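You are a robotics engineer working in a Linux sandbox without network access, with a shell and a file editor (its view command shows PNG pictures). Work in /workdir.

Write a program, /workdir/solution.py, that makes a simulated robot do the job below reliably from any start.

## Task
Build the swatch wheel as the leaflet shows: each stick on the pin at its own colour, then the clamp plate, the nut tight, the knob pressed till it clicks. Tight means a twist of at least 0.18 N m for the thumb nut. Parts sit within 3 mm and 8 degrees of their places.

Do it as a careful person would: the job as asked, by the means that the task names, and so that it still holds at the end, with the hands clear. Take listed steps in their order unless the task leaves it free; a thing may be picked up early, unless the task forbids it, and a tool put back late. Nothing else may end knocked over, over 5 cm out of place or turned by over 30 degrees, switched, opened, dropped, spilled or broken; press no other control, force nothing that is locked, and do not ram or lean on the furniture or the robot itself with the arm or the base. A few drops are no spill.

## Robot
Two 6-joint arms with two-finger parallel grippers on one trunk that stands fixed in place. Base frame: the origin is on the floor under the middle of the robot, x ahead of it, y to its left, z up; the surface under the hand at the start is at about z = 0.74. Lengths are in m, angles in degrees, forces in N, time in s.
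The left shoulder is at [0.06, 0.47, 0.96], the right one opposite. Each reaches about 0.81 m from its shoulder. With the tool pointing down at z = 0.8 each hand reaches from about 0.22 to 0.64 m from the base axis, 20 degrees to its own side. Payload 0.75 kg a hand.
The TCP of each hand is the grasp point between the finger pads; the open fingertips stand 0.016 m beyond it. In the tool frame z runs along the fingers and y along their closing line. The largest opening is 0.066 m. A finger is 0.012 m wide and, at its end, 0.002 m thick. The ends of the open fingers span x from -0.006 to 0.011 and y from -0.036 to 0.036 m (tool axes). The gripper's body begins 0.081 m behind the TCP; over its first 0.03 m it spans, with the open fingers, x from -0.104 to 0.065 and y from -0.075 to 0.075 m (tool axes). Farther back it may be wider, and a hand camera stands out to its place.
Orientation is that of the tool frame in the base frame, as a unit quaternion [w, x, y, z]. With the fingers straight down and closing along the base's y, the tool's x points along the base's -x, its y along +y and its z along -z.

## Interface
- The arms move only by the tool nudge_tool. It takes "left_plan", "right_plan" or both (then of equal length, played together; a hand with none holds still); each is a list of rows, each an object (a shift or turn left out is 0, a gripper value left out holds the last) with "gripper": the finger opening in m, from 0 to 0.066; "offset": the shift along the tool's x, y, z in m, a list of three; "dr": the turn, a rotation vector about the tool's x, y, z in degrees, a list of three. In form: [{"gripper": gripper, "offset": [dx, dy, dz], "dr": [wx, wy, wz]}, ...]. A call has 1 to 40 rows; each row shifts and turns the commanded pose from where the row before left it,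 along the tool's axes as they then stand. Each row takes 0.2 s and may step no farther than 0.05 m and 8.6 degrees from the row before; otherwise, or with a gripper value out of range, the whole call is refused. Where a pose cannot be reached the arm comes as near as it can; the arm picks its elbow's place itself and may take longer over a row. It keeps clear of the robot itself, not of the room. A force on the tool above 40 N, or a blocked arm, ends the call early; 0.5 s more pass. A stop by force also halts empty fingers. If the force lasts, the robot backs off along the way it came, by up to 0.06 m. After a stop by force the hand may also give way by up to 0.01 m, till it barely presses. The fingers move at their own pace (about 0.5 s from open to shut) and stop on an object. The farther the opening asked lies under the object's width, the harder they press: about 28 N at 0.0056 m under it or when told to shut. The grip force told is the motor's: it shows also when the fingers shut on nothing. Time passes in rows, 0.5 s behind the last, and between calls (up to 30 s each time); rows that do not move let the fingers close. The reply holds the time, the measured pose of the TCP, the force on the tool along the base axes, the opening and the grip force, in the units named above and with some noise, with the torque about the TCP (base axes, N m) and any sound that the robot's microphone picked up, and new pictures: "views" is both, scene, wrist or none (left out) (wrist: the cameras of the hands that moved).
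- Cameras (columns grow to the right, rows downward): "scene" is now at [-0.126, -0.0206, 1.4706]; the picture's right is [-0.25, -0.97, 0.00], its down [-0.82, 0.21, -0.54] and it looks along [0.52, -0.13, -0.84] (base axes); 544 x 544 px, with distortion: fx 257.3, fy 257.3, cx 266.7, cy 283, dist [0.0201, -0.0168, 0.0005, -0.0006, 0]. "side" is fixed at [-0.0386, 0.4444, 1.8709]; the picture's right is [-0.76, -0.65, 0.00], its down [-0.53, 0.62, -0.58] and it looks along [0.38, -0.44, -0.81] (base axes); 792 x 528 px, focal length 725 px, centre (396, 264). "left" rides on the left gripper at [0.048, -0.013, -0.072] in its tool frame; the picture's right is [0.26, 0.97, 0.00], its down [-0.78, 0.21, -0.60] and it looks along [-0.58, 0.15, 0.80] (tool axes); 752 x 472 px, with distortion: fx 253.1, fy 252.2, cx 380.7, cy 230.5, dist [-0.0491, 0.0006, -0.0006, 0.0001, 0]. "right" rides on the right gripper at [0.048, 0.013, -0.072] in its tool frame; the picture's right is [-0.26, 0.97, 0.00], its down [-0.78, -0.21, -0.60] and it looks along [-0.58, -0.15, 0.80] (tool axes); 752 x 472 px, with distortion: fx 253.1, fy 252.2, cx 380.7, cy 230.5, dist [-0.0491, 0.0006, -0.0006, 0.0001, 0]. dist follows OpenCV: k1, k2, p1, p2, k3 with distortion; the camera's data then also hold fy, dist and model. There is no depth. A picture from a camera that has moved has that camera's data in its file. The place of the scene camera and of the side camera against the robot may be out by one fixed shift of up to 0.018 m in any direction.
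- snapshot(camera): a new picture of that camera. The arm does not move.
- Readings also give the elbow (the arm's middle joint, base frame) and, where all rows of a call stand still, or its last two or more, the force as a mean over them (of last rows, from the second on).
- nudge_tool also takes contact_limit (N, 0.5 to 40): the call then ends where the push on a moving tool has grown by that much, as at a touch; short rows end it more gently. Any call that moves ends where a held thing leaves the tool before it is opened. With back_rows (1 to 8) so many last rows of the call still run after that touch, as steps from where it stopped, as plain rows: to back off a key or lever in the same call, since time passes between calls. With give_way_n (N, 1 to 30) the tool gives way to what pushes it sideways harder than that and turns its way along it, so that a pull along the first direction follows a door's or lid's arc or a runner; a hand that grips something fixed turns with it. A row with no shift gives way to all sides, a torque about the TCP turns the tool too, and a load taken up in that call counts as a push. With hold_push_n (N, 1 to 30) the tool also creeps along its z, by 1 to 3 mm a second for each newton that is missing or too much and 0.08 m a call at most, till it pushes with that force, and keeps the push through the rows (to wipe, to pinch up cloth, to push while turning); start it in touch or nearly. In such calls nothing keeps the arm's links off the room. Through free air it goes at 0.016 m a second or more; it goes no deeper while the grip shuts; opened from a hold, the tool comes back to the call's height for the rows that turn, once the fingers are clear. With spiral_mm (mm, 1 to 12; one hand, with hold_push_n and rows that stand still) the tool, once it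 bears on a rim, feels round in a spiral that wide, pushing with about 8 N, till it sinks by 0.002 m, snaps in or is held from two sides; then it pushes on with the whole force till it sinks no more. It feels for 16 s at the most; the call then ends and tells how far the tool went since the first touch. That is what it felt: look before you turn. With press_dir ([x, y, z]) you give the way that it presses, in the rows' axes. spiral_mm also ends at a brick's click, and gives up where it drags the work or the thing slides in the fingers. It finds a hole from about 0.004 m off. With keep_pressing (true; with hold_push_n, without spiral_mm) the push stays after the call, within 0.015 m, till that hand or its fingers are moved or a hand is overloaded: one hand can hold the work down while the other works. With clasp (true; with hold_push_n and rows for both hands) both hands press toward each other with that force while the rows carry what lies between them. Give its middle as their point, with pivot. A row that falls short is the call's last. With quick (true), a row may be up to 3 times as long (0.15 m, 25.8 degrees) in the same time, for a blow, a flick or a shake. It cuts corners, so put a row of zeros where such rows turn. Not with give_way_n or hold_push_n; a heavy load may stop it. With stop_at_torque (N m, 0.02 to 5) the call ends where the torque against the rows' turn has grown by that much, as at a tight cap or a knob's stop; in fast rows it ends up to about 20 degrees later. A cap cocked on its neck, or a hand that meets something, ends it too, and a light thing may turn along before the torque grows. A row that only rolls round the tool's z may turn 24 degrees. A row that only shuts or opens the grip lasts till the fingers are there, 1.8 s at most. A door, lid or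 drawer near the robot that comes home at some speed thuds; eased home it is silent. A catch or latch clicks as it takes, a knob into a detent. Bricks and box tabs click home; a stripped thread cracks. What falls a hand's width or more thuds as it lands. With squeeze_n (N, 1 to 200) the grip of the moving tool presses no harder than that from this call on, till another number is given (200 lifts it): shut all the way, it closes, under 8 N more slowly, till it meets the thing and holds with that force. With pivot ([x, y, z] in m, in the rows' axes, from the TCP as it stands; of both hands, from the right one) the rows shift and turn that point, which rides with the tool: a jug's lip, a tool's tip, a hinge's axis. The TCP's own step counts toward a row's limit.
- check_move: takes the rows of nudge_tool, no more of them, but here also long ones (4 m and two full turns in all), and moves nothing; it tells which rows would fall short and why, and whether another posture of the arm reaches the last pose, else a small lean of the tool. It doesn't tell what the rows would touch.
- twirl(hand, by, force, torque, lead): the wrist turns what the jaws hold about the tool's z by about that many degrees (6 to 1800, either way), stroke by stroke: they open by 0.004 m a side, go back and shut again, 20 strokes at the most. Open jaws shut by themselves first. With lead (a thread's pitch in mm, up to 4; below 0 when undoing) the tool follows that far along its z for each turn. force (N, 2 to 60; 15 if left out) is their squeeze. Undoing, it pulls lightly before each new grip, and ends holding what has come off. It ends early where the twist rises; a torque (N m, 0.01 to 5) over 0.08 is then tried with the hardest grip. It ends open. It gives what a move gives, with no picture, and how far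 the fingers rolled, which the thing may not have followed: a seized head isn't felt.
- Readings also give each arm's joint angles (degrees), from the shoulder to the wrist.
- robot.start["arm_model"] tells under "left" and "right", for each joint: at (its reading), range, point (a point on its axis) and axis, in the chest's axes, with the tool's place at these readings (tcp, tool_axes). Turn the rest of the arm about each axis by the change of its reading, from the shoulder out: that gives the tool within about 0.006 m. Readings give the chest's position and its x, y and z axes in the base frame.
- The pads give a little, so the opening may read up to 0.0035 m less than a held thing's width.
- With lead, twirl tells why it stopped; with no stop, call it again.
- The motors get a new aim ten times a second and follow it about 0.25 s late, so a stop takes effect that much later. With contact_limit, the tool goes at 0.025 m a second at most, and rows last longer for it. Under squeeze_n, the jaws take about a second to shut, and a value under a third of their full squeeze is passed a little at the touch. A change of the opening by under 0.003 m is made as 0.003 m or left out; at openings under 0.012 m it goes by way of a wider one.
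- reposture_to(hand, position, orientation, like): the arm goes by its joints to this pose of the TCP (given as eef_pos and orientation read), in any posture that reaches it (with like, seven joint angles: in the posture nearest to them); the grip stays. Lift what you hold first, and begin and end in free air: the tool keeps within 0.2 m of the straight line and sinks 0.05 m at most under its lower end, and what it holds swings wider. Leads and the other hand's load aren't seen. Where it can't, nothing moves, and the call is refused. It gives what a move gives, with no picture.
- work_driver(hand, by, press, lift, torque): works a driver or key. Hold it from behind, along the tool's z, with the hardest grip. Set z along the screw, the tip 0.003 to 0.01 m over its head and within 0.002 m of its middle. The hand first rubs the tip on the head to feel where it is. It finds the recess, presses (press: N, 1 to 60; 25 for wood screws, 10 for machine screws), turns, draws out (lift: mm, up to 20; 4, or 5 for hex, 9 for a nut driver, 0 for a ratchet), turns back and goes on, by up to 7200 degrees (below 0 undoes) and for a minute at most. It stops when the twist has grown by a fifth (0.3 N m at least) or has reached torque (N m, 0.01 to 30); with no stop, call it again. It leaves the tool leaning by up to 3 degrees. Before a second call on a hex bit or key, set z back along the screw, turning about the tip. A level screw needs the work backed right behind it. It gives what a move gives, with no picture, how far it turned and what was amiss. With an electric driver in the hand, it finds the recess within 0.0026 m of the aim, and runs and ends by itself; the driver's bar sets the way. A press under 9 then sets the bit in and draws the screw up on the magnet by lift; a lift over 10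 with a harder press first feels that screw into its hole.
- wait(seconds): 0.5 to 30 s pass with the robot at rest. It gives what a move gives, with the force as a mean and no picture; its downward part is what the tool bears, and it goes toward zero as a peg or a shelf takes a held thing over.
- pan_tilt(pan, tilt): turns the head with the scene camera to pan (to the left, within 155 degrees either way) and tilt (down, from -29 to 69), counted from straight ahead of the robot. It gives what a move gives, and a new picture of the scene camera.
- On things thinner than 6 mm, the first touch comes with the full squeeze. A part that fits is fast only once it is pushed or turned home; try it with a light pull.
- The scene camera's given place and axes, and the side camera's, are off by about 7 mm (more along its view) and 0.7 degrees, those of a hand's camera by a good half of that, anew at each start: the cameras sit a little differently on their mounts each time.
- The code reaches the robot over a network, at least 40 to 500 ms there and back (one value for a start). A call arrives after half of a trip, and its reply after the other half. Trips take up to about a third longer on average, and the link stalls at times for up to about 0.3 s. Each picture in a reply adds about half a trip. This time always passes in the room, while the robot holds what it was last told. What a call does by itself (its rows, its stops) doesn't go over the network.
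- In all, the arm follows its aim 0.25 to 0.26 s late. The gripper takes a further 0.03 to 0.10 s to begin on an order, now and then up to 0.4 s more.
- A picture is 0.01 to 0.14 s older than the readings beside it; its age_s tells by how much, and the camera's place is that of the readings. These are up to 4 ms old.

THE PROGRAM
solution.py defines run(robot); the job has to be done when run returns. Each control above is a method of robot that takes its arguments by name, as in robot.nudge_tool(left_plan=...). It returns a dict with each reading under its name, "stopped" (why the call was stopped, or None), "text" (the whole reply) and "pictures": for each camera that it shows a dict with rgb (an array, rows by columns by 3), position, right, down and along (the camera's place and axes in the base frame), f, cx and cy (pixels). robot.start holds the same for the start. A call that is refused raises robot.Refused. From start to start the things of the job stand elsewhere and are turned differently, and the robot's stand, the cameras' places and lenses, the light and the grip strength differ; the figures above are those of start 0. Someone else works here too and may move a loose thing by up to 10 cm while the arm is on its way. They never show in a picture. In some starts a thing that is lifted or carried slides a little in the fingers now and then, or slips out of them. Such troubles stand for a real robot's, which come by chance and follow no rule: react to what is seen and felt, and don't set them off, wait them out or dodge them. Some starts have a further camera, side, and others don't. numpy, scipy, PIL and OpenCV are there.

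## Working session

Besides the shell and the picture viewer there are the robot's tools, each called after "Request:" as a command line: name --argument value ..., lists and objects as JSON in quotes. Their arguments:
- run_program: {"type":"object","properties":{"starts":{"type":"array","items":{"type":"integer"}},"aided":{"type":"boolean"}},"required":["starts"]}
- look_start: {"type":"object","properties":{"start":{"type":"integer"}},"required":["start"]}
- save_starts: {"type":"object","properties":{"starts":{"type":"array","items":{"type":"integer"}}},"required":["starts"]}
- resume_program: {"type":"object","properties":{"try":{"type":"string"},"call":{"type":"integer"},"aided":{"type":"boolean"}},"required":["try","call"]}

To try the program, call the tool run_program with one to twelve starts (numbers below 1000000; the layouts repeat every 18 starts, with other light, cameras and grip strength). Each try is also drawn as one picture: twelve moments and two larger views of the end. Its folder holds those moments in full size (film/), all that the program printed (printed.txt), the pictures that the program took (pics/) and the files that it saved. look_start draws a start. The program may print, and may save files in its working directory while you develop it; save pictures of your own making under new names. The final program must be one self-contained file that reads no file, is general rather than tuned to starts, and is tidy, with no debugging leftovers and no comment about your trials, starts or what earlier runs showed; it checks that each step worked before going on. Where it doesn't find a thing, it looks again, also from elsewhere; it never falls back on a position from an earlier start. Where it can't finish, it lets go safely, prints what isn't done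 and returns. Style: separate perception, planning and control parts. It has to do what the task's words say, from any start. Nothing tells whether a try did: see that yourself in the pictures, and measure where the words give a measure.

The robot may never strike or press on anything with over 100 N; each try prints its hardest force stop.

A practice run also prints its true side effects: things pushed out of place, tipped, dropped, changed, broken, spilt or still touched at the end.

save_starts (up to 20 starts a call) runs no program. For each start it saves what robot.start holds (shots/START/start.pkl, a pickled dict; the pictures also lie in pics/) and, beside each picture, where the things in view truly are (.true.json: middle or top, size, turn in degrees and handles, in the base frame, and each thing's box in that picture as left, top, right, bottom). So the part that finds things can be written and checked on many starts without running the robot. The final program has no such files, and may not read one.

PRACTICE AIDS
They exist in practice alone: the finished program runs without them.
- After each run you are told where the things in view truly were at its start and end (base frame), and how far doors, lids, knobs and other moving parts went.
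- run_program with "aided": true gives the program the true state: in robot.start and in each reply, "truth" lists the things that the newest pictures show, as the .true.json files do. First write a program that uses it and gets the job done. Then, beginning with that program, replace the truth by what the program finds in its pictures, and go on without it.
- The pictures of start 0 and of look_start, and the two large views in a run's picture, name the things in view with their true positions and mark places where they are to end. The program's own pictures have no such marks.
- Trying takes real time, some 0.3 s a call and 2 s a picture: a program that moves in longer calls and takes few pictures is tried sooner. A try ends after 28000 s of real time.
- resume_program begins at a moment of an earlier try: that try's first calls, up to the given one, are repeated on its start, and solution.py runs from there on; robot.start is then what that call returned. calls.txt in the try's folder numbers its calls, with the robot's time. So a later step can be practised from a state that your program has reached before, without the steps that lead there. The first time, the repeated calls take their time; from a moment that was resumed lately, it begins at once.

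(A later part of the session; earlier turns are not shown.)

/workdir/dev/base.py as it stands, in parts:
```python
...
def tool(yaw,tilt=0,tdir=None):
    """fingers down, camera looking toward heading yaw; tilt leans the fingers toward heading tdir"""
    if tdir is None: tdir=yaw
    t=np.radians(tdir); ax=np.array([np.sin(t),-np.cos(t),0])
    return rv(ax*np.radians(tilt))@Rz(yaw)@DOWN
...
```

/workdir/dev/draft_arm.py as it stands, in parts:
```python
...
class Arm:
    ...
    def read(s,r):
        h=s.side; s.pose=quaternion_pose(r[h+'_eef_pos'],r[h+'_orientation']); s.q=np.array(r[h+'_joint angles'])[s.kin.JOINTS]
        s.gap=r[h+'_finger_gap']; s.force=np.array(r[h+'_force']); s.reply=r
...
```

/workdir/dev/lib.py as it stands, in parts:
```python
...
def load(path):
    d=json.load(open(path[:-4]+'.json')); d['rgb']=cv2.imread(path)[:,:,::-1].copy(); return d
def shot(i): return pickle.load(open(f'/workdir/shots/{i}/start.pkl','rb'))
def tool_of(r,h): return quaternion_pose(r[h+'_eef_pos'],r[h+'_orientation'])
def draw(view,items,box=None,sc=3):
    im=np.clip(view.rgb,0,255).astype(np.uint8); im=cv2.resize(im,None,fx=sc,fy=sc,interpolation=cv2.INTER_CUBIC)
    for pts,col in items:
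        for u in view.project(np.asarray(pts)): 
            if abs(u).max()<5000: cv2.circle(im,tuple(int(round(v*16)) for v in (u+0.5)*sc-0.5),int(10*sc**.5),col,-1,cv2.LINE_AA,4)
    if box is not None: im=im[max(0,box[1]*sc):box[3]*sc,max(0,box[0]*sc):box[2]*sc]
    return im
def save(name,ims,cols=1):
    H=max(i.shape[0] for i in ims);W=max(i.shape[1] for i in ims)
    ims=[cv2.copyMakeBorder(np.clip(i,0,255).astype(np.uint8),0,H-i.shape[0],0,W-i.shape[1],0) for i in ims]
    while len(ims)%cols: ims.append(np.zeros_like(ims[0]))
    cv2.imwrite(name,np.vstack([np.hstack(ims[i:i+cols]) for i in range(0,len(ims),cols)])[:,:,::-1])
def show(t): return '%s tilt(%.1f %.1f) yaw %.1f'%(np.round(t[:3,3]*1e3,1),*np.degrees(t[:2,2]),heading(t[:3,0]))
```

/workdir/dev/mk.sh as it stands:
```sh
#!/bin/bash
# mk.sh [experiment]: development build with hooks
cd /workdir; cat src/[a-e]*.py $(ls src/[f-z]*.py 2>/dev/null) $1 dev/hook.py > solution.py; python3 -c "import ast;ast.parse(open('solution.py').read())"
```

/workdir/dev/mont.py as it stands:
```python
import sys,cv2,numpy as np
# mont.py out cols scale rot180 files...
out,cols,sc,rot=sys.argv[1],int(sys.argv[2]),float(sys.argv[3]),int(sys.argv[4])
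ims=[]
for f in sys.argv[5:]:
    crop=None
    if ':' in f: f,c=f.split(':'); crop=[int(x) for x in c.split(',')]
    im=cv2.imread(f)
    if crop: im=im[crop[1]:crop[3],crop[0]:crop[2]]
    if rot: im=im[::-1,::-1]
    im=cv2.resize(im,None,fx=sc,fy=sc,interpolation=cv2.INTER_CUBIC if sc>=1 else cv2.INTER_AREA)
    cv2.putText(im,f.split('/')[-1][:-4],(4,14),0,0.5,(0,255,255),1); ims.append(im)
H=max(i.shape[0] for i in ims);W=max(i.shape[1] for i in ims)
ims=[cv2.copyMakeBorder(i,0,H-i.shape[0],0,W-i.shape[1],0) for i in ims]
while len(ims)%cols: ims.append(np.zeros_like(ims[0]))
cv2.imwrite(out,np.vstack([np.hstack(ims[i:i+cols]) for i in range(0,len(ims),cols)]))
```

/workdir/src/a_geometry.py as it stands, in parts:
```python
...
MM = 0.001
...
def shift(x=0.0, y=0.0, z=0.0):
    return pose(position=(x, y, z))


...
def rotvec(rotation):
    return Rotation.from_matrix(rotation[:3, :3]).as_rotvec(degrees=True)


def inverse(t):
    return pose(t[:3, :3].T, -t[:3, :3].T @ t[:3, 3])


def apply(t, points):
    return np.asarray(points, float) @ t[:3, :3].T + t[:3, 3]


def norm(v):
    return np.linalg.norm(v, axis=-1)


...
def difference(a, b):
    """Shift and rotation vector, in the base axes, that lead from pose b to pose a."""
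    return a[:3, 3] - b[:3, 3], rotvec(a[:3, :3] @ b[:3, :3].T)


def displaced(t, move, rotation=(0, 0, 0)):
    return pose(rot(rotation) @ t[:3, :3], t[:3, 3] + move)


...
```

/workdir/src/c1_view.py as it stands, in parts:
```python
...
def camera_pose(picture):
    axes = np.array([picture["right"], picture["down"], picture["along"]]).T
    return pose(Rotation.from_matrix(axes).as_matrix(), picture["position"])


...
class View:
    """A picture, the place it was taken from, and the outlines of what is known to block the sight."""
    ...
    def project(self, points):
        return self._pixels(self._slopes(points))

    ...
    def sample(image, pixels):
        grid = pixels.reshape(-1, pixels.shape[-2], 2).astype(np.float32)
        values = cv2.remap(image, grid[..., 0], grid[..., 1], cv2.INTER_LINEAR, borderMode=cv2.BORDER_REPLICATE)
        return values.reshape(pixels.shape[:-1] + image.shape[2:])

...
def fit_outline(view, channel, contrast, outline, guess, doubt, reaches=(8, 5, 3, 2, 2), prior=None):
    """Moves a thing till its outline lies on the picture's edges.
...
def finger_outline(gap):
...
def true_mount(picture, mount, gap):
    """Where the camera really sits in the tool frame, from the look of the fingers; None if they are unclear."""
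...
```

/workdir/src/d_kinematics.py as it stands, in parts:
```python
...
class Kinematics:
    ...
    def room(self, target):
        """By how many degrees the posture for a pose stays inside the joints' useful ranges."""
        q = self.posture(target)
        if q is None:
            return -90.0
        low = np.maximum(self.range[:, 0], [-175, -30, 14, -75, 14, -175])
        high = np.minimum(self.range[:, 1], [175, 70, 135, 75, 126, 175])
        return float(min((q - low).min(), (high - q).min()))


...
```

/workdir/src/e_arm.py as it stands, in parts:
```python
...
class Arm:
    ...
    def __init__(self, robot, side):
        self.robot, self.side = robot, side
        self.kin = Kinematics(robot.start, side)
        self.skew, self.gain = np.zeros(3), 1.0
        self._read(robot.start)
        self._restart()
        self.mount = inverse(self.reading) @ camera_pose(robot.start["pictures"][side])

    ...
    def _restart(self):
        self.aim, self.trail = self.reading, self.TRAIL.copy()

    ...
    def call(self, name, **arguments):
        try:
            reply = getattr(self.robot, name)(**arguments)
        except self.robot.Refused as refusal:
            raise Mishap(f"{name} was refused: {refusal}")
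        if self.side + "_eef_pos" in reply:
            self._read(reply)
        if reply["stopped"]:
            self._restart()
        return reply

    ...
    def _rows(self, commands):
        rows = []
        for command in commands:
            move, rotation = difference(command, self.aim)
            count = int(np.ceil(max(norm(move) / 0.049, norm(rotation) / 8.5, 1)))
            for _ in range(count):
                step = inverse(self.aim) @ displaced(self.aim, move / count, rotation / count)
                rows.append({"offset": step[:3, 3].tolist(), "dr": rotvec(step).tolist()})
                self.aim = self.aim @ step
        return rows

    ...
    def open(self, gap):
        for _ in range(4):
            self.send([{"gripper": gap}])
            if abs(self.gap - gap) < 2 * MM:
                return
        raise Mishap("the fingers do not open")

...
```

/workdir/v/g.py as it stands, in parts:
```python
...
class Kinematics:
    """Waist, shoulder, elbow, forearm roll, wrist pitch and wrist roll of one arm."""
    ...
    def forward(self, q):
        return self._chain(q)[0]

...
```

Request:
run_program --starts '[4]' --aided true

```text
start 4: the program crashed; ended at 13 s after 6 calls; force stops 0; side effects: none; picture: runs/007_start4/film.png
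truly, at the start (base frame, m): swatch wheel base middle [0.57, -0.015, 0.784], turned -88.0 degrees; swatch stick middle [0.508, -0.256, 0.759], turned -179.0 degrees; swatch stick middle [0.496, 0.295, 0.759], turned 180.0 degrees; swatch stick middle [0.507, -0.186, 0.759], turned -179.0 degrees; swatch stick middle [0.496, 0.225, 0.759], turned 180.0 degrees; swatch stick middle [0.509, -0.326, 0.759], turned -179.0 degrees; swatch stick middle [0.496, 0.33, 0.759], turned 180.0 degrees; swatch stick middle [0.507, -0.221, 0.759], turned -179.0 degrees; swatch stick middle [0.496, 0.19, 0.759], turned 180.0 degrees; swatch stick middle [0.508, -0.291, 0.759], turned -179.0 degrees; swatch stick middle [0.496, 0.26, 0.759], turned 180.0 degrees; clamp plate middle [0.627, 0.232, 0.756], turned 88.0 degrees; thumb nut middle [0.62, -0.188, 0.752], turned -152.0 degrees; gem knob middle [0.576, -0.41, 0.752], turned -26.0 degrees; left swatch board middle [0.545, 0.26, 0.748], turned -90.0 degrees; right swatch board middle [0.557, -0.256, 0.748], turned -89.0 degrees
truly, at the end (base frame, m): swatch wheel base middle [0.57, -0.015, 0.784], turned -88.0 degrees; swatch stick middle [0.508, -0.256, 0.759], turned -179.0 degrees; swatch stick middle [0.496, 0.295, 0.759], turned 180.0 degrees; swatch stick middle [0.507, -0.186, 0.759], turned -179.0 degrees; swatch stick middle [0.496, 0.225, 0.759], turned 180.0 degrees; swatch stick middle [0.509, -0.326, 0.759], turned -179.0 degrees; swatch stick middle [0.496, 0.33, 0.759], turned 180.0 degrees; swatch stick middle [0.507, -0.221, 0.759], turned -179.0 degrees; swatch stick middle [0.496, 0.19, 0.759], turned 180.0 degrees; swatch stick middle [0.508, -0.291, 0.759], turned -179.0 degrees; swatch stick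 middle [0.496, 0.26, 0.759], turned 180.0 degrees; clamp plate middle [0.627, 0.232, 0.756], turned 88.0 degrees; thumb nut middle [0.62, -0.188, 0.752], turned -152.0 degrees; gem knob middle [0.576, -0.41, 0.752], turned -26.0 degrees; left swatch board middle [0.545, 0.26, 0.748], turned -90.0 degrees; swatch wheel leaflet middle [0.803, -0.039, 0.873], turned -92.0 degrees
  [1 5] l 20 [327.4 328.4 861.9] e [-0.4  1.2  0.1 -0.6 -0.2 -0.1] q [ 28   3 128   1  49 -63] F [1.2, -0.8, 4.4] g 65.9 0
  [2] picture
mount [ 3.5833 -0.6827 -7.1194]
[0.944  0.9421 0.9281]
  [3 9] r 19 [ 328.7 -328.5  859.9] e [-0.3  0.4  0.6 -0.3 -0.5 -0.3] q [ 28   3 128   0  49 -63] F [1.0, 1.1, 3.8] g 65.9 0
  [4] picture
mount None
[0.9757 0.9911 0.979 ]
lean -28
  [5 13] r 14 [564.9 -19.1 939.2] e None q [42 62 15  0 76 -1] F [-7.8, -7.0, -1.6] g 65.9 0 right hand out of reach, approached as far as the arm can: row 13 (row 13: the arm is stretched; short by 0.004 m and 0.0 degrees)
  [6] picture
wheel [569.4 -13.7 782.1] tilt(0.9 -0.1) yaw 2.2 s0.95 n164 d[0.2 0.3 0.4 0.5 0.4 0.3] truth [0.57, -0.015, 0.784] -88.0 0
Traceback (most recent call last):
  File "solution.py", line 855, in run
    try: _run(robot)
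         ~~~~^^^^^^^
  File "solution.py", line 780, in run
    g,lean=post(R,w); R.arrive(raised(g,0.045)); w=see(R,w)
                      ~~~~~~~~^^^^^^^^^^^^^^^^^
  File "solution.py", line 719, in arrive
    return self._drive(path + [start, start + 0.4 * self.RUN_UP, start + 0.75 * self.RUN_UP, goal], gap)
           ~~~~~~~~~~~^^^^^^^^^^^^^^^^^^^^^^^^^^^^^^^^^^^^^^^^^^^^^^^^^^^^^^^^^^^^^^^^^^^^^^^^^^^^^^^^^^
  File "solution.py", line 693, in _drive
    rows = self._rows([self.kin.forward(np.clip(c, limits[:, 0], limits[:, 1])) for c in commands])
  File "solution.py", line 665, in _rows
    rows.append({"offset": step[:3, 3].tolist(), "dr": rotvec(step).tolist()})
                                                       ~~~~~~^^^^^^
  File "solution.py", line 35, in rotvec
    return Rotation.from_matrix(rotation[:3, :3]).as_rotvec(degrees=True)
           ~~~~~~~~~~~~~~~~~~~~^^^^^^^^^^^^^^^^^^
  File "scipy/spatial/transform/_rotation.pyx", line 1143, in scipy.spatial.transform._rotation.Rotation.from_matrix
ValueError: Non-positive determinant (left-handed or null coordinate frame) in rotation matrix 0: [[ 1.6132e+102  8.8403e+101 -6.3136e+101]
 [ 8.8403e+101  4.8445e+101 -3.4599e+101]
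 [-6.3136e+101 -3.4599e+101  2.4710e+101]].
```

```bash
cd /workdir && python3 - <<'EOF'
import sys; sys.path.insert(0,'dev')
from lib import *
k=Kinematics(shot(4),'right')
for e in(0,2,6,10,14,18,22,26,30,35,40,50):
    q=np.array([0,60,e,0,30,0.]); t=k.forward(q); w=t[:3,3]-t[:3,2]*norm(k.tool[:3,3]-k.points[4]); print(e,round(norm(w-k.shoulder)*1e3,1),end='; ')
print(norm(k.tool[:3,3]-k.points[4]))
EOF
ls runs/007_start4/pics; python3 dev/mont.py v/m.png 2 1 0 runs/007_start4/pics/00{2_left,4_right}.png
```

```text
0 602.9; 2 603.9; 6 605.2; 10 605.8; 14 605.6; 18 604.7; 22 603.1; 26 600.8; 30 597.7; 35 592.8; 40 586.8; 50 571.4; 0.19971667431705944
000_left.json
000_left.png
000_right.json
000_right.png
000_scene.json
000_scene.png
000_side.json
000_side.png
002_left.json
002_left.png
005_right.json
005_right.png
007_right.json
007_right.png[ WARN:0@0.027] global loadsave.cpp:275 findDecoder imread_('runs/007_start4/pics/004_right.png'): can't open/read file: check file path/integrity
Traceback (most recent call last):
  File "/workdir/dev/mont.py", line 11, in <module>
    im=cv2.resize(im,None,fx=sc,fy=sc,interpolation=cv2.INTER_CUBIC if sc>=1 else cv2.INTER_AREA)
cv2.error: OpenCV(4.12.0) /io/opencv/modules/imgproc/src/resize.cpp:4208: error: (-215:Assertion failed) !ssize.empty() in function 'resize'
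```

View /workdir/v/m.png

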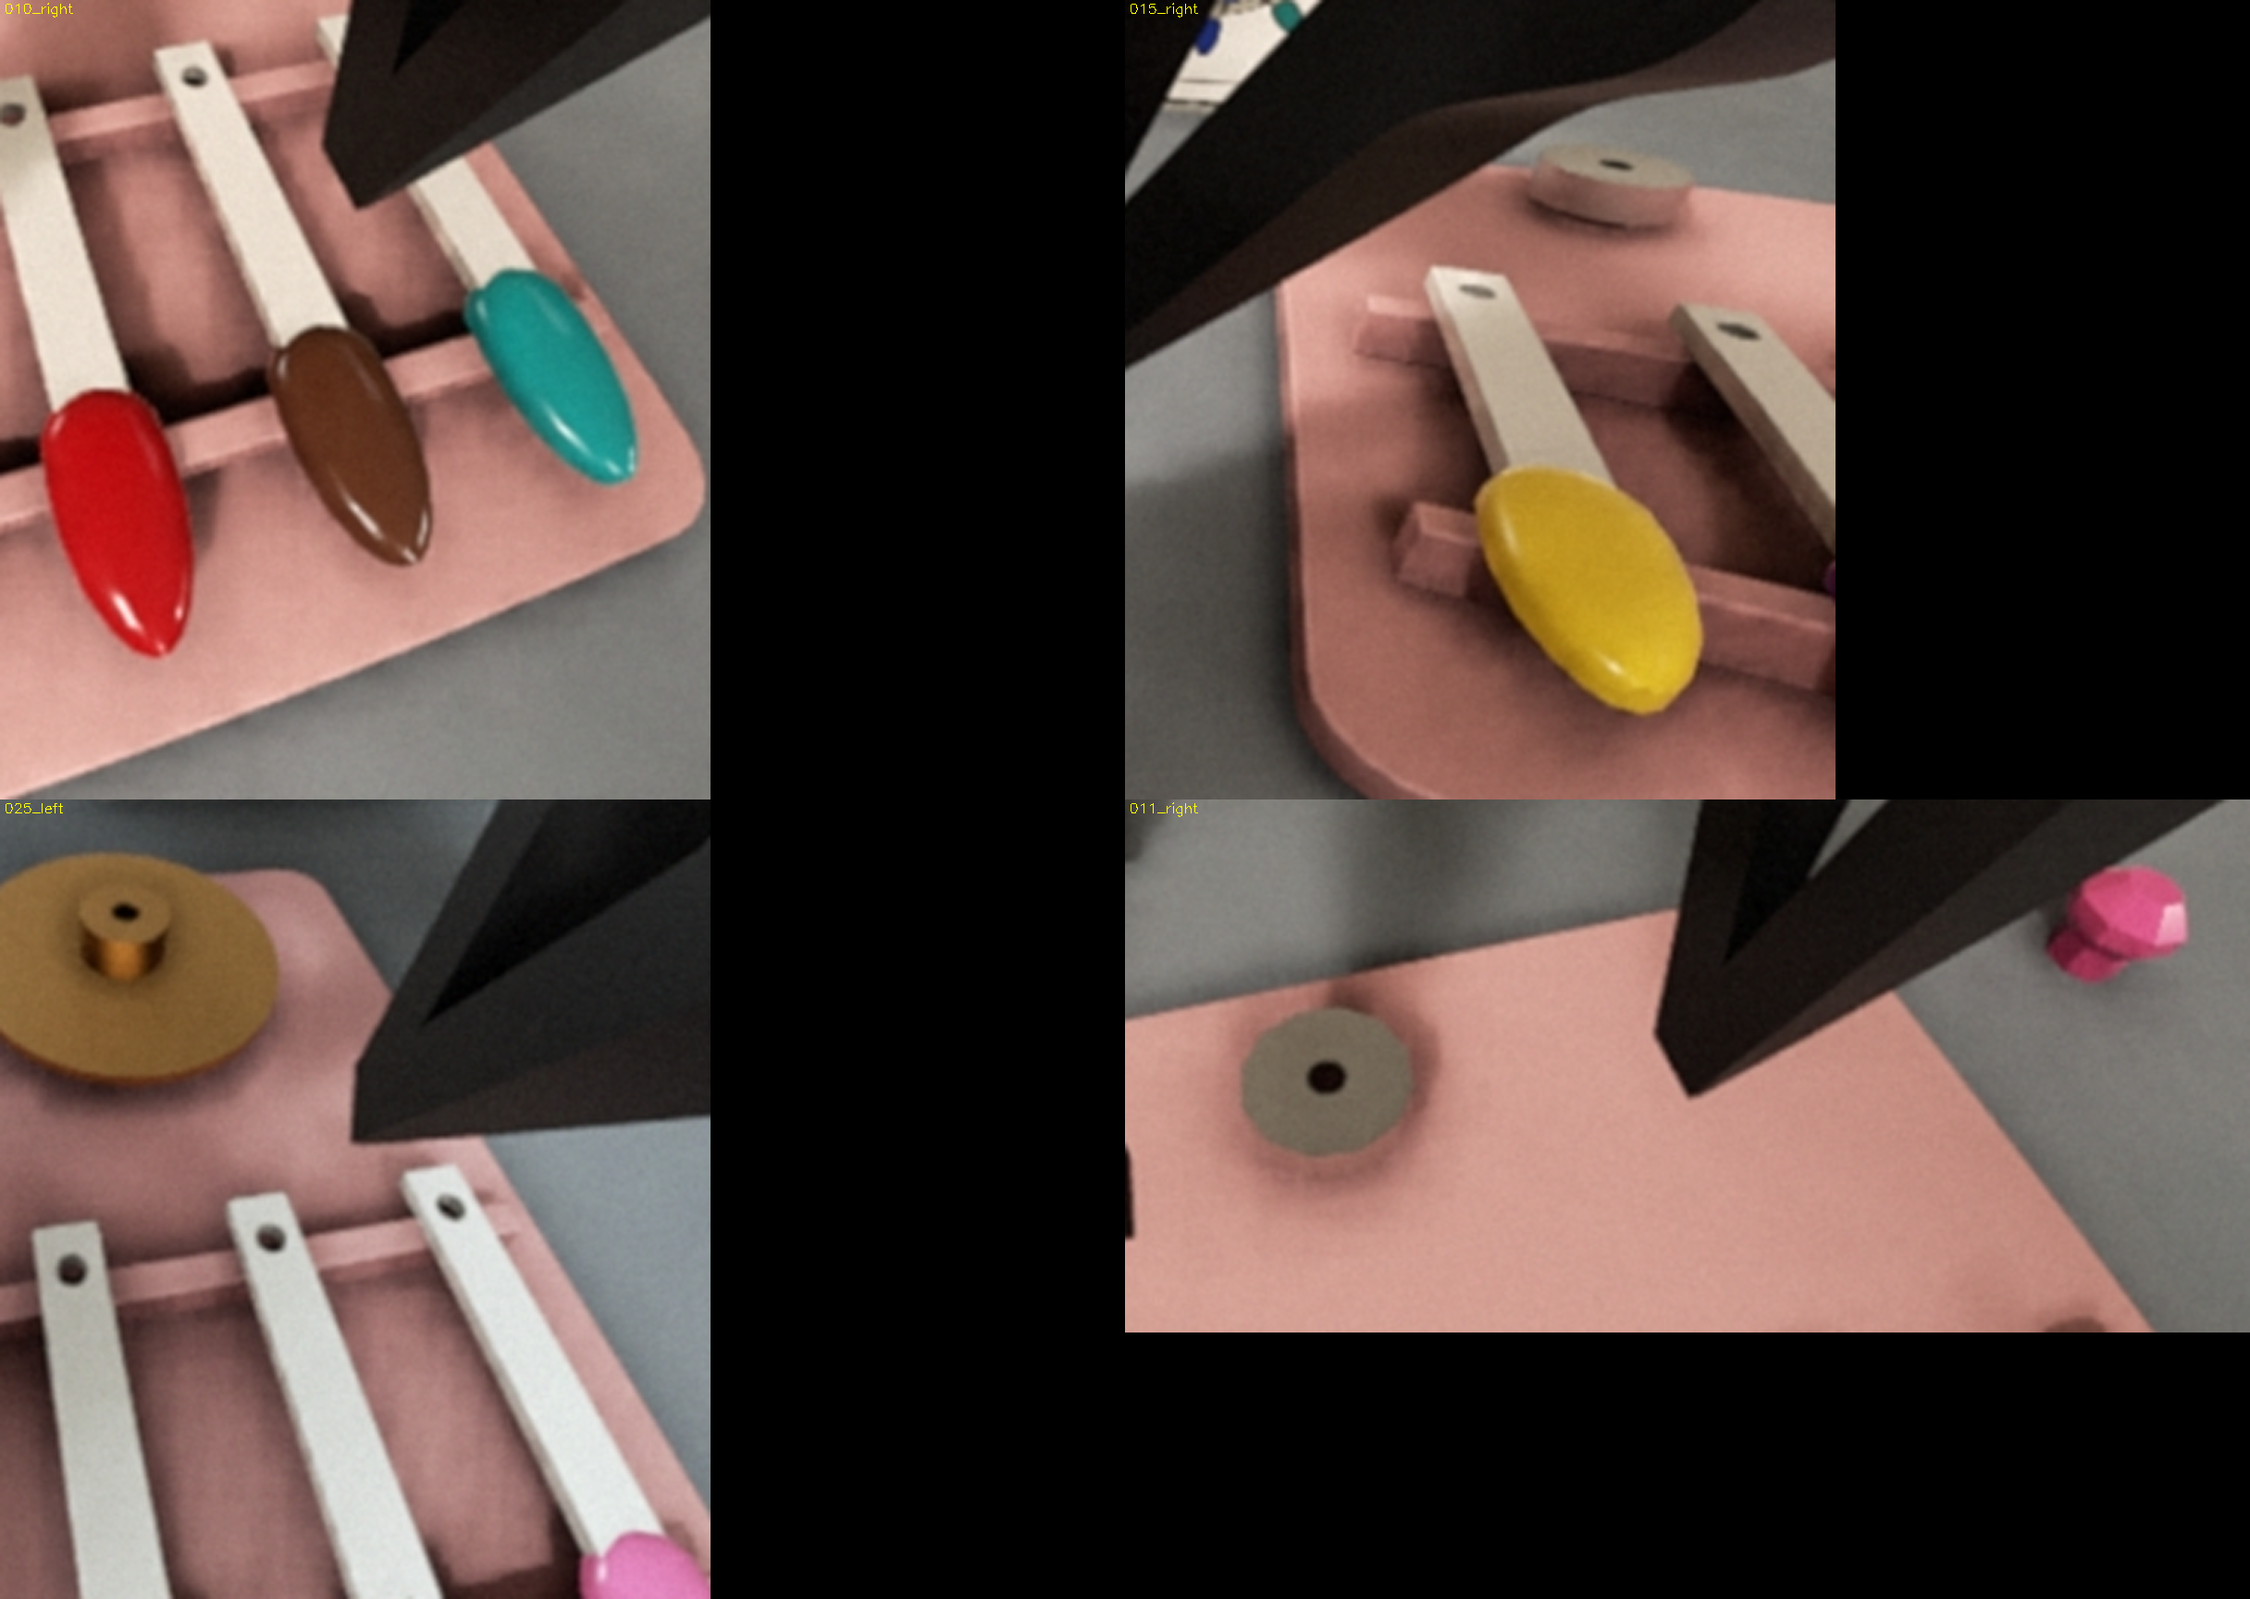

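```bash
cd /workdir && cat runs/007_start4/calls.txt; sed -i 's/\[-175, -30, 14, -75, 14, -175\]/[-175, -30, 27, -75, 16, -175]/' src/d_kinematics.py && python3 - <<'EOF'
s=open('src/e_arm.py').read()
s=s.replace('''                step = inverse(self.aim) @ displaced(self.aim, move / count, rotation / count)
                rows.append({"offset": step[:3, 3].tolist(), "dr": rotvec(step).tolist()})
                self.aim = self.aim @ step
''','''                before, self.aim = self.aim, displaced(self.aim, move / count, rotation / count)
                step = inverse(before) @ self.aim
                rows.append({"offset": step[:3, 3].tolist(), "dr": rotvec(step).tolist()})
''')
s=s.replace('''        if reply["stopped"]:
            self._restart()''','''        if reply["stopped"] or "out of reach" in reply["text"]:
            self._restart()''')
open('src/e_arm.py','w').write(s)
import sys; sys.path.insert(0,'dev')
from lib import *
s=shot(4); p=s['pictures']['right']; m=inverse(tool_of(s,'right'))@camera_pose(p)
p=load('runs/007_start4/pics/005_right.png'); v=View(p,m); light, edges = v.rgb.max(2), finger_outline(.0659)
grid = np.arange(-12, 12.1, 1.5) * MM
shifts = np.stack(np.meshgrid(grid, grid, grid), -1).reshape(-1, 1, 3)
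inside, outside = (v.sample(np.log(light + 30), v.project(edges[0] + side * MM * edges[2] + shifts)) for side in (-1, 1))
guess = shift(*shifts[np.minimum(outside - inside, 0.6).mean(1).argmax(), 0])
fit = fit_outline(v, light, 12, lambda eye: edges, guess, [0.01] * 3 + [0.01] * 3, (5, 3, 2, 2)); print(show(guess),show(fit.pose),fit.support)
save('v/a.png',[draw(v,[(apply(guess,edges[0]),(255,0,0)),(apply(fit.pose,edges[0]),(0,255,0))],box=(120,80,720,400),sc=2)])
EOF
```

```text
1 4.6 s nudge_tool
2 4.7 s snapshot
3 9.4 s nudge_tool
4 9.5 s snapshot
5 13.1 s nudge_tool
6 13.2 s snapshot
[ 0.  -1.5  1.5] tilt(0.0 0.0) yaw 0.0 [ 0.5 -1.1 -0.1] tilt(0.0 0.0) yaw 0.0 0.7
```

View /workdir/v/a.png

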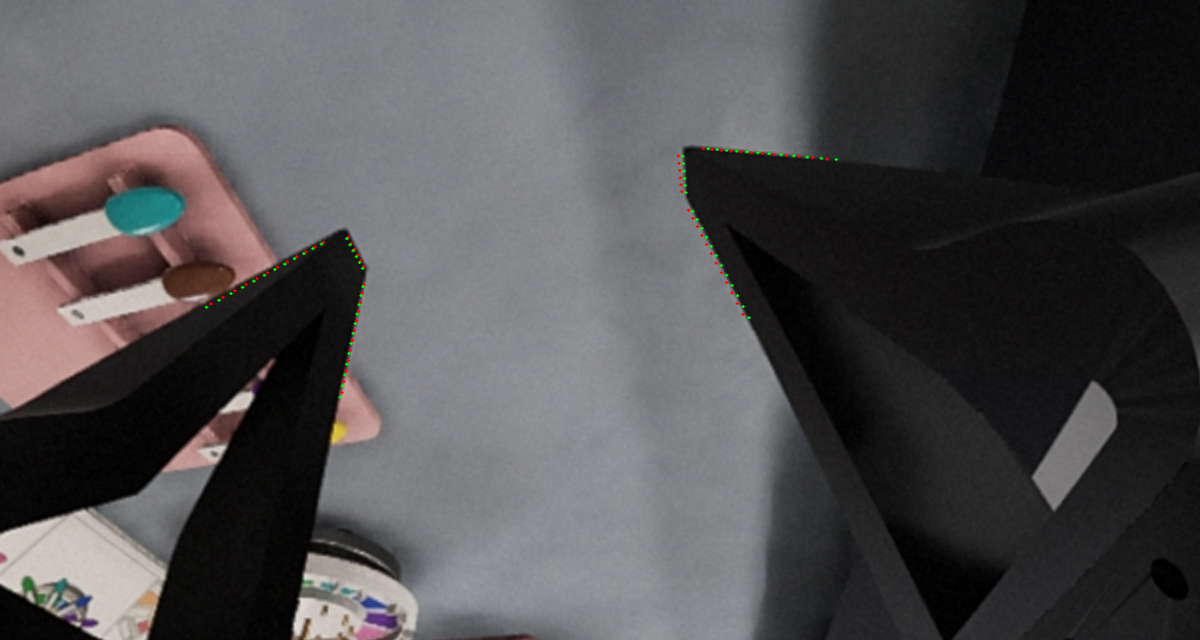

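```bash
cd /workdir && sed -i 's/\[0.01\] \* 3 + \[0.01\] \* 3, (5, 3, 2, 2))/[0.01] * 3 + [0.7] * 3, (5, 4, 3, 2, 2))/' src/c1_view.py && python3 - <<'EOF'
import sys; sys.path.insert(0,'dev')
from lib import *
for i in range(18):
    s=shot(i); o=[]
    for h in('left','right'):
        p=s['pictures'][h]; m=inverse(tool_of(s,h))@camera_pose(p); mm=true_mount(p,m,0.066)
        o.append(None if mm is None else np.round(np.r_[(mm[:3,3]-m[:3,3])*1e3,difference(mm,m)[1]],1))
    print(i,*o)
s=shot(4); p=s['pictures']['right']; m=inverse(tool_of(s,'right'))@camera_pose(p); mm=true_mount(load('runs/007_start4/pics/005_right.png'),m,0.0659)
print(np.round(np.r_[(mm[:3,3]-m[:3,3])*1e3,difference(mm,m)[1]],1))
EOF
dev/mk.sh dev/e5.py
```

```text
0 [-2.9  1.8  3.  -0.2  0.3 -0.3] [-3.7 -1.6  8.   0.2  0.1  0.2]
1 [ 0.6  0.3  0.9 -0.2 -0.  -0.1] [ 4.1  0.2 -1.9 -0.1  0.2  0.3]
2 [ 3.6 -0.7 -5.4 -0.1  0.1  0.2] [ 1.7  5.4 -2.5 -0.1  0.  -0.7]
3 [-5.5  0.3 -1.3  0.2 -0.2 -0.6] [-2.9 -0.1 -0.5  0.3  0.1 -0.2]
4 [ 3.5 -1.5 -7.  -0.2 -0.  -0.4] [ 0.1  1.1 -1.   0.4 -0.3 -0.5]
5 [-4.4 -1.8  1.5  0.1 -0.1 -0.3] [ 2.5  3.7  3.1 -0.1 -0.1  0.1]
6 [ 2.6 -2.5 -2.3 -0.2  0.4 -0.1] [-2.1 -2.4 -2.1 -0.1  0.1 -0. ]
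7 [-0.8  1.9  0.5 -0.2  0.2  0.1] [-3.5  3.7  1.7 -0.1 -0.  -0.1]
8 [ 1.4 -3.7 -3.9 -0.5  0.2  0.1] [-1.3  2.6  4.1 -0.3  0.1  0.1]
9 [ 0.7  0.1  4.6 -0.4 -0.2  0.1] [-5.6 -2.   8.6 -0.  -0.3  0.1]
10 [ 2.5  6.  -0.6 -0.2 -0.2 -0.4] [ 3.5  4.2 -2.6 -0.2 -0.1 -0.2]
11 [ 1.6  2.3  2.5 -0.3  0.2  0.3] [ 0.3 -1.7 -4.7  0.2 -0.3  0. ]
12 [ 7.2 -0.3 -5.5 -0.3  0.2  0. ] [ 3.8 -0.4 -1.5  0.   0.1  0. ]
13 [-7.3  2.5  3.5 -0.5  0.2 -0.2] [ 1.8 -0.1 -2.8 -0.   0.4  0.1]
14 [-9.  -1.5  9.  -0.8  0.1 -0. ] [ 3.9 -1.4  2.7 -0.1 -0.2 -0. ]
15 [-1.7 -0.2 -1.2 -0.1  0.  -0.4] [ 2.3  2.7  1.9  0.   0.1 -0.1]
16 [-1.3  3.1  8.5 -0.2  0.1 -0. ] [ 3.9 -0.3  0.4  0.3 -0.   0.1]
17 [-2.2  2.2 -4.   0.1  0.2 -0.3] [-1.8 -4.7 -0.   0.   0.2  0.3]
[-0.1  1.3 -0.7  0.5 -0.2 -0.4]
```

Request:
run_program --starts '[4]' --aided true

```text
start 4: the program crashed; ended at 78 s after 48 calls; force stops 0; side effects: none; picture: runs/008_start4/film.png
truly, at the start (base frame, m): swatch wheel base middle [0.57, -0.015, 0.784], turned -88.0 degrees; swatch stick middle [0.508, -0.256, 0.759], turned -179.0 degrees; swatch stick middle [0.496, 0.295, 0.759], turned 180.0 degrees; swatch stick middle [0.507, -0.186, 0.759], turned -179.0 degrees; swatch stick middle [0.496, 0.225, 0.759], turned 180.0 degrees; swatch stick middle [0.509, -0.326, 0.759], turned -179.0 degrees; swatch stick middle [0.496, 0.33, 0.759], turned 180.0 degrees; swatch stick middle [0.507, -0.221, 0.759], turned -179.0 degrees; swatch stick middle [0.496, 0.19, 0.759], turned 180.0 degrees; swatch stick middle [0.508, -0.291, 0.759], turned -179.0 degrees; swatch stick middle [0.496, 0.26, 0.759], turned 180.0 degrees; clamp plate middle [0.627, 0.232, 0.756], turned 88.0 degrees; thumb nut middle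 [0.62, -0.188, 0.752], turned -152.0 degrees; gem knob middle [0.576, -0.41, 0.752], turned -26.0 degrees; left swatch board middle [0.545, 0.26, 0.748], turned -90.0 degrees; right swatch board middle [0.557, -0.256, 0.748], turned -89.0 degrees
truly, at the end (base frame, m): swatch wheel base middle [0.324, -0.035, 0.784], turned -104.0 degrees; swatch stick middle [0.508, -0.256, 0.759], turned -179.0 degrees; swatch stick middle [0.496, 0.295, 0.759], turned 180.0 degrees; swatch stick middle [0.507, -0.186, 0.759], turned -179.0 degrees; swatch stick middle [0.496, 0.225, 0.759], turned 180.0 degrees; swatch stick middle [0.509, -0.326, 0.759], turned -179.0 degrees; swatch stick middle [0.496, 0.33, 0.759], turned 180.0 degrees; swatch stick middle [0.507, -0.221, 0.759], turned -179.0 degrees; swatch stick middle [0.496, 0.19, 0.759], turned 180.0 degrees; swatch stick middle [0.508, -0.291, 0.759], turned -179.0 degrees; swatch stick middle [0.496, 0.26, 0.759], turned 180.0 degrees; clamp plate middle [0.627, 0.232, 0.756], turned 88.0 degrees; thumb nut middle [0.62, -0.188, 0.752], turned -152.0 degrees; gem knob middle [0.576, -0.41, 0.752], turned -26.0 degrees; left swatch board middle [0.545, 0.26, 0.748], turned -90.0 degrees; right swatch board middle [0.557, -0.256, 0.748], turned -89.0 degrees
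F [1.3, 2.3, 3.3] g 65.9 0
  [36] picture
wheel [323.9 -34.  783.5] tilt(-0.4 -0.4) yaw -13.9 s0.92 n162 d[0.1 0.1 0.2 0.3 0.2 0.1] truth [0.324, -0.035, 0.784] -104.0 0
  [37 61] r 15 [375.1 -53.3 843.9] e [ 0.   0.5  0.4  0.2 -0.1  0. ] q [53 41 70  1 69 72] F [1.6, 2.5, 4.1] g 65.9 0
  [38] picture
wheel [323.1 -34.9 783.1] tilt(-0.3 -0.5) yaw -13.7 s0.99 n169 d[0.1 0.1 0.2 0.3 0.3 0.1] truth [0.324, -0.035, 0.784] -104.0 0
  [39 64] r 14 [367.3   0.3 842.2] e [ 0.2 -0.2  1.5  0.  -0.9  0.2] q [57 51 51  1 78 16] F [0.0, -1.5, 2.8] g 65.9 0
  [40] picture
wheel [323.7 -35.2 783.2] tilt(-0.2 -0.0) yaw -13.8 s0.96 n170 d[0.1 0.1 0.3 0.2 0.4 0. ] truth [0.324, -0.035, 0.784] -104.0 0
  [41 68] r 14 [314.7  18.6 842.9] e [ 0.1  0.1  0.9  0.3 -0.6  0.3] q [ 62  47  57   0  75 -38] F [2.3, 2.0, 2.8] g 65.9 0
  [42] picture
wheel [324.5 -35.3 783.3] tilt(-0.4 0.0) yaw -13.7 s0.99 n172 d[0.1 0.1 0.2 0.3 0.2 0. ] truth [0.324, -0.035, 0.784] -104.0 0
  [43 72] r 14 [271.4 -17.2 842.4] e [ 0.1  0.2  0.7  0.4 -0.6  0.1] q [ 65  37  78   1  66 -95] F [-0.6, -0.8, 2.4] g 65.9 0
  [44] picture
wheel [325.2 -34.8 784.2] tilt(-0.7 0.1) yaw -13.7 s0.98 n164 d[0.1 0.1 0.2 0.3 0.3 0.1] truth [0.324, -0.035, 0.784] -104.0 0
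  [45 75] r 12 [273.2 -54.8 844.1] e [ 0.2  0.3  0.7  0.5 -0.6  0.3] q [  63   30   88    1   61 -138] F [0.8, 0.6, 2.3] g 65.9 0
  [46] picture
wheel [324.9 -34.2 784.1] tilt(-0.8 -0.2) yaw -13.8 s0.93 n153 d[0.1 0.1 0.2 0.2 0.3 0.1] truth [0.324, -0.035, 0.784] -104.0 0
  [47 77] r 9 [229.3 -69.3 922.9] e [ 0.1  0.5  0.4  0.4 -0.1  0.3] q [  67   19   92    1   70 -134] F [0.9, 1.5, 3.1] g 65.9 0
  [48] picture
wheel [325.7 -33.7 784.2] tilt(-0.5 -0.4) yaw -13.9 s1.00 n115 d[0.3 0.2 1.7 0.9 1.9 0.1] truth [0.324, -0.035, 0.784] -104.0 0
Traceback (most recent call last):
  File "solution.py", line 855, in run
    try: _run(robot)
         ~~~~^^^^^^^
  File "solution.py", line 791, in run
    R.arrive(fingers_down(w[:3,3]-polar(r,k)+UP*(dz+.02),k)); see(R,w,level=False)
    ~~~~~~~~^^^^^^^^^^^^^^^^^^^^^^^^^^^^^^^^^^^^^^^^^^^^^^^^
  File "solution.py", line 714, in arrive
    goal = self._joints_for(target)
  File "solution.py", line 642, in _joints_for
    raise Mishap("a place is out of reach")
<run_path>.Mishap: a place is out of reach
```

```bash
cd /workdir && head -52 runs/008_start4/printed.txt | grep -v picture | cut -c1-170
```

```text
  [1 5] l 20 [327.7 328.6 862.5] e [-0.3  1.2  0.1 -0.6 -0.3 -0.1] q [ 28   3 128   1  49 -63] F [1.1, -0.9, 4.4] g 65.9 0
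mount [ 3.433  -1.125  -7.0549]
[0.9451 0.9423 0.9283]
  [3 9] r 19 [ 328.6 -328.7  859.8] e [-0.3  0.5  0.4 -0.4 -0.3 -0.4] q [ 28   3 128   0  49 -63] F [1.1, 1.1, 3.7] g 65.9 0
mount [-0.1049  1.3171 -0.7215]
[0.9743 0.9892 0.9778]
lean -28
  [5 13] r 14 [564.8 -17.5 938.2] e [ 0.2 -0.5  1.2 -0.  -0.9  0.3] q [42 63 14  0 76  0] F [-5.7, -5.1, -0.6] g 65.9 0
wheel [570.5 -13.7 783.2] tilt(0.2 0.2) yaw 2.3 s0.96 n162 d[0.2 0.3 0.4 0.5 0.4 0.3] truth [0.57, -0.015, 0.784] -88.0 0
  [7 16] r 9 [572.8  -7.9 853.3] e [ 0.  -0.9  1.6 -0.1 -1.1  0.2] q [42 60 37  0 52  0] F [-1.2, -1.8, 0.0] g 65.9 0
wheel [570.6 -14.6 783.5] tilt(-0.1 -0.3) yaw 2.3 s0.93 n197 d[0.1 0.1 0.1 0.2 0.1 0.1] truth [0.57, -0.015, 0.784] -88.0 0
lean -28
  [9 19] r 7 [573.6 -12.1 852.4] e [ 0.  -1.4  1.9  0.1 -1.3  0.1] q [42 64 27  0 61  0] F [1.1, 0.0, 0.8] g 30.1 0
  [10 21] r 7 [572.9 -11.5 851.1] e [-0.1 -1.8  2.1  0.2 -1.2 -0.1] q [42 64 27  0 61  0] F [10.4, 9.8, 1.1] g 30.1 0
  [11 23] r 7 [574.1 -14.  850.4] e [ 0.2 -1.8  1.5 -0.  -0.9  0.2] q [41 64 28  0 60  0] F [11.6, 9.8, 1.2] g 30.1 0
  [12 25] r 7 [574.2 -10.1 859.8] e [ 0.  -1.9  2.4 -0.1 -1.2  0.2] q [42 64 27  0 61  0] F [7.8, 7.6, 2.1] g 30.1 0
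  [13 26] r 3 [575.3 -10.5 826.2] e [-0.3 -0.2  1.3 -0.  -0.7 -0.2] q [42 64 33  0 54  0] F [3.4, 2.8, 2.6] g 30.1 0
wheel [570.3 -14.5 783.6] tilt(-0.1 0.2) yaw 2.1 s0.89 n191 d[0.1 0.1 0.1 0.1 0.1 0.1] truth [0.57, -0.015, 0.784] -88.0 0
  [15 27] r 1 [575.3 -10.2 825.8] e [-0.3 -0.1  1.  -0.2 -0.4  0. ] q [42 64 33  0 53  0] F [-5.5, -4.0, 1.7] g 3.5 33
  [16 31] r 16 [423.8 -23.9 826.6] e [ 1.2 -1.4  0.8  0.5  0.   0.4] q [51 37 87 -1 27  1] F [13.5, 8.8, -1.8] g 3.4 34
wheel None truth [0.421, -0.029, 0.788] -85.0 4
  [18 32] r 2 [423.8 -23.9 826.6] e [ 1.2 -1.4  0.7  0.3  0.3  0.5] q [51 37 87 -1 27  1] F [14.0, 9.0, -1.9] g 3.4 33
  [19 34] r 1 [424.  -24.1 826.4] e [ 1.2 -1.4  0.7  0.6  0.2  0.3] q [51 37 87 -1 27  1] F [2.1, 4.6, -0.3] g 30.4 0
  [20 36] r 4 [415.  -18.7 872.8] e [ 0.2 -1.9 -0.4  0.   0.1 -0. ] q [52 32 86 -1 33  0] F [0.3, -0.4, -5.4] g 65.9 0
wheel [423.9 -29.6 783.1] tilt(0.1 -0.1) yaw 4.7 s0.96 n191 d[0.1 0.1 0.2 0.2 0.2 0.1] truth [0.424, -0.03, 0.784] -85.0 0
lean 0
  [22 38] r 10 [428.6 -26.2 863. ] e [ 0.1  0.2  0.7  0.3 -0.3  0.4] q [50 53 43  0 83  0] F [2.6, 2.6, 4.0] g 30.1 0
  [23 40] r 7 [428.2 -26.8 861.7] e [ 0.2  0.2  0.9  0.1 -0.8  0.2] q [50 54 42  0 84  0] F [1.6, 0.9, 3.9] g 30.1 0
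  [24 42] r 7 [426.3 -24.9 853.3] e [ 0.1 -0.1  0.8 -0.  -0.4  0.1] q [50 54 42  0 84  0] F [4.5, 4.2, 2.8] g 30.1 0
wheel [423.6 -29.1 783.1] tilt(0.3 -0.0) yaw 5.0 s0.97 n256 d[0.1 0.1 0.1 0.2 0.2 0. ] truth [0.424, -0.03, 0.784] -85.0 0
  [26 44] r 3 [428.5 -27.  812.3] e [-0.1  0.5  0.4  0.1 -0.4  0.2] q [50 57 45  0 78 -1] F [2.2, 2.6, 3.2] g 30.1 0
  [27 45] r 1 [427.2 -25.6 812. ] e [-0.2  0.4  0.4  0.  -0.4  0. ] q [50 57 45  0 78 -1] F [1.8, 4.0, 7.2] g 5.1 33
  [28 48] r 12 [328.7 -31.  811.4] e [ 1.  -2.2  1.   0.9 -0.5 -0.1] q [59 42 74 -1 64 19] F [13.1, 11.7, -3.5] g 5.1 32
wheel [326.5 -33.3 783.7] tilt(-0.7 0.0) yaw -9.9 s0.99 n182 d[0.1 0.1 0.1 0.2 0.2 0. ] truth [0.327, -0.033, 0.785] -100.0 1
  [30 50] r 4 [326.9 -33.4 811. ] e [ 1.  -1.8  0.2  0.8 -0.3  0.6] q [59 42 75  0 64 38] F [9.3, 4.1, -2.6] g 5.3 33
wheel [323.5 -34.8 783. ] tilt(0.1 -0.1) yaw -13.9 s0.92 n169 d[0.1 0.1 0.1 0.2 0.2 0.1] truth [0.324, -0.035, 0.785] -104.0 0
  [32 51] r 1 [319.3 -27.9 810.9] e [ 0.1 -1.8  0.3  0.2 -0.1  0.1] q [60 42 75  0 64 39] F [7.0, 10.8, -3.6] g 30.2 0
  [33 52] r 3 [318.7 -27.8 858.8] e [ 0.1 -2.1 -0.2  0.2 -0.1  0.2] q [60 38 72  0 70 39] F [1.1, 0.4, -5.7] g 65.9 0
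wheel [323.5 -34.6 782.8] tilt(0.1 -0.4) yaw -13.9 s1.00 n327 d[0.1 0.1 0.1 0.2 0.2 0. ] truth [0.324, -0.035, 0.784] -104.0 0
  [35 57] r 19 [334.2 -88.8 843.1] e [ 0.1  0.3  0.4  0.2 -0.1  0.2] q [ 54  31  88   1  61 133] F [1.3, 2.3, 3.3] g 65.9 0
```

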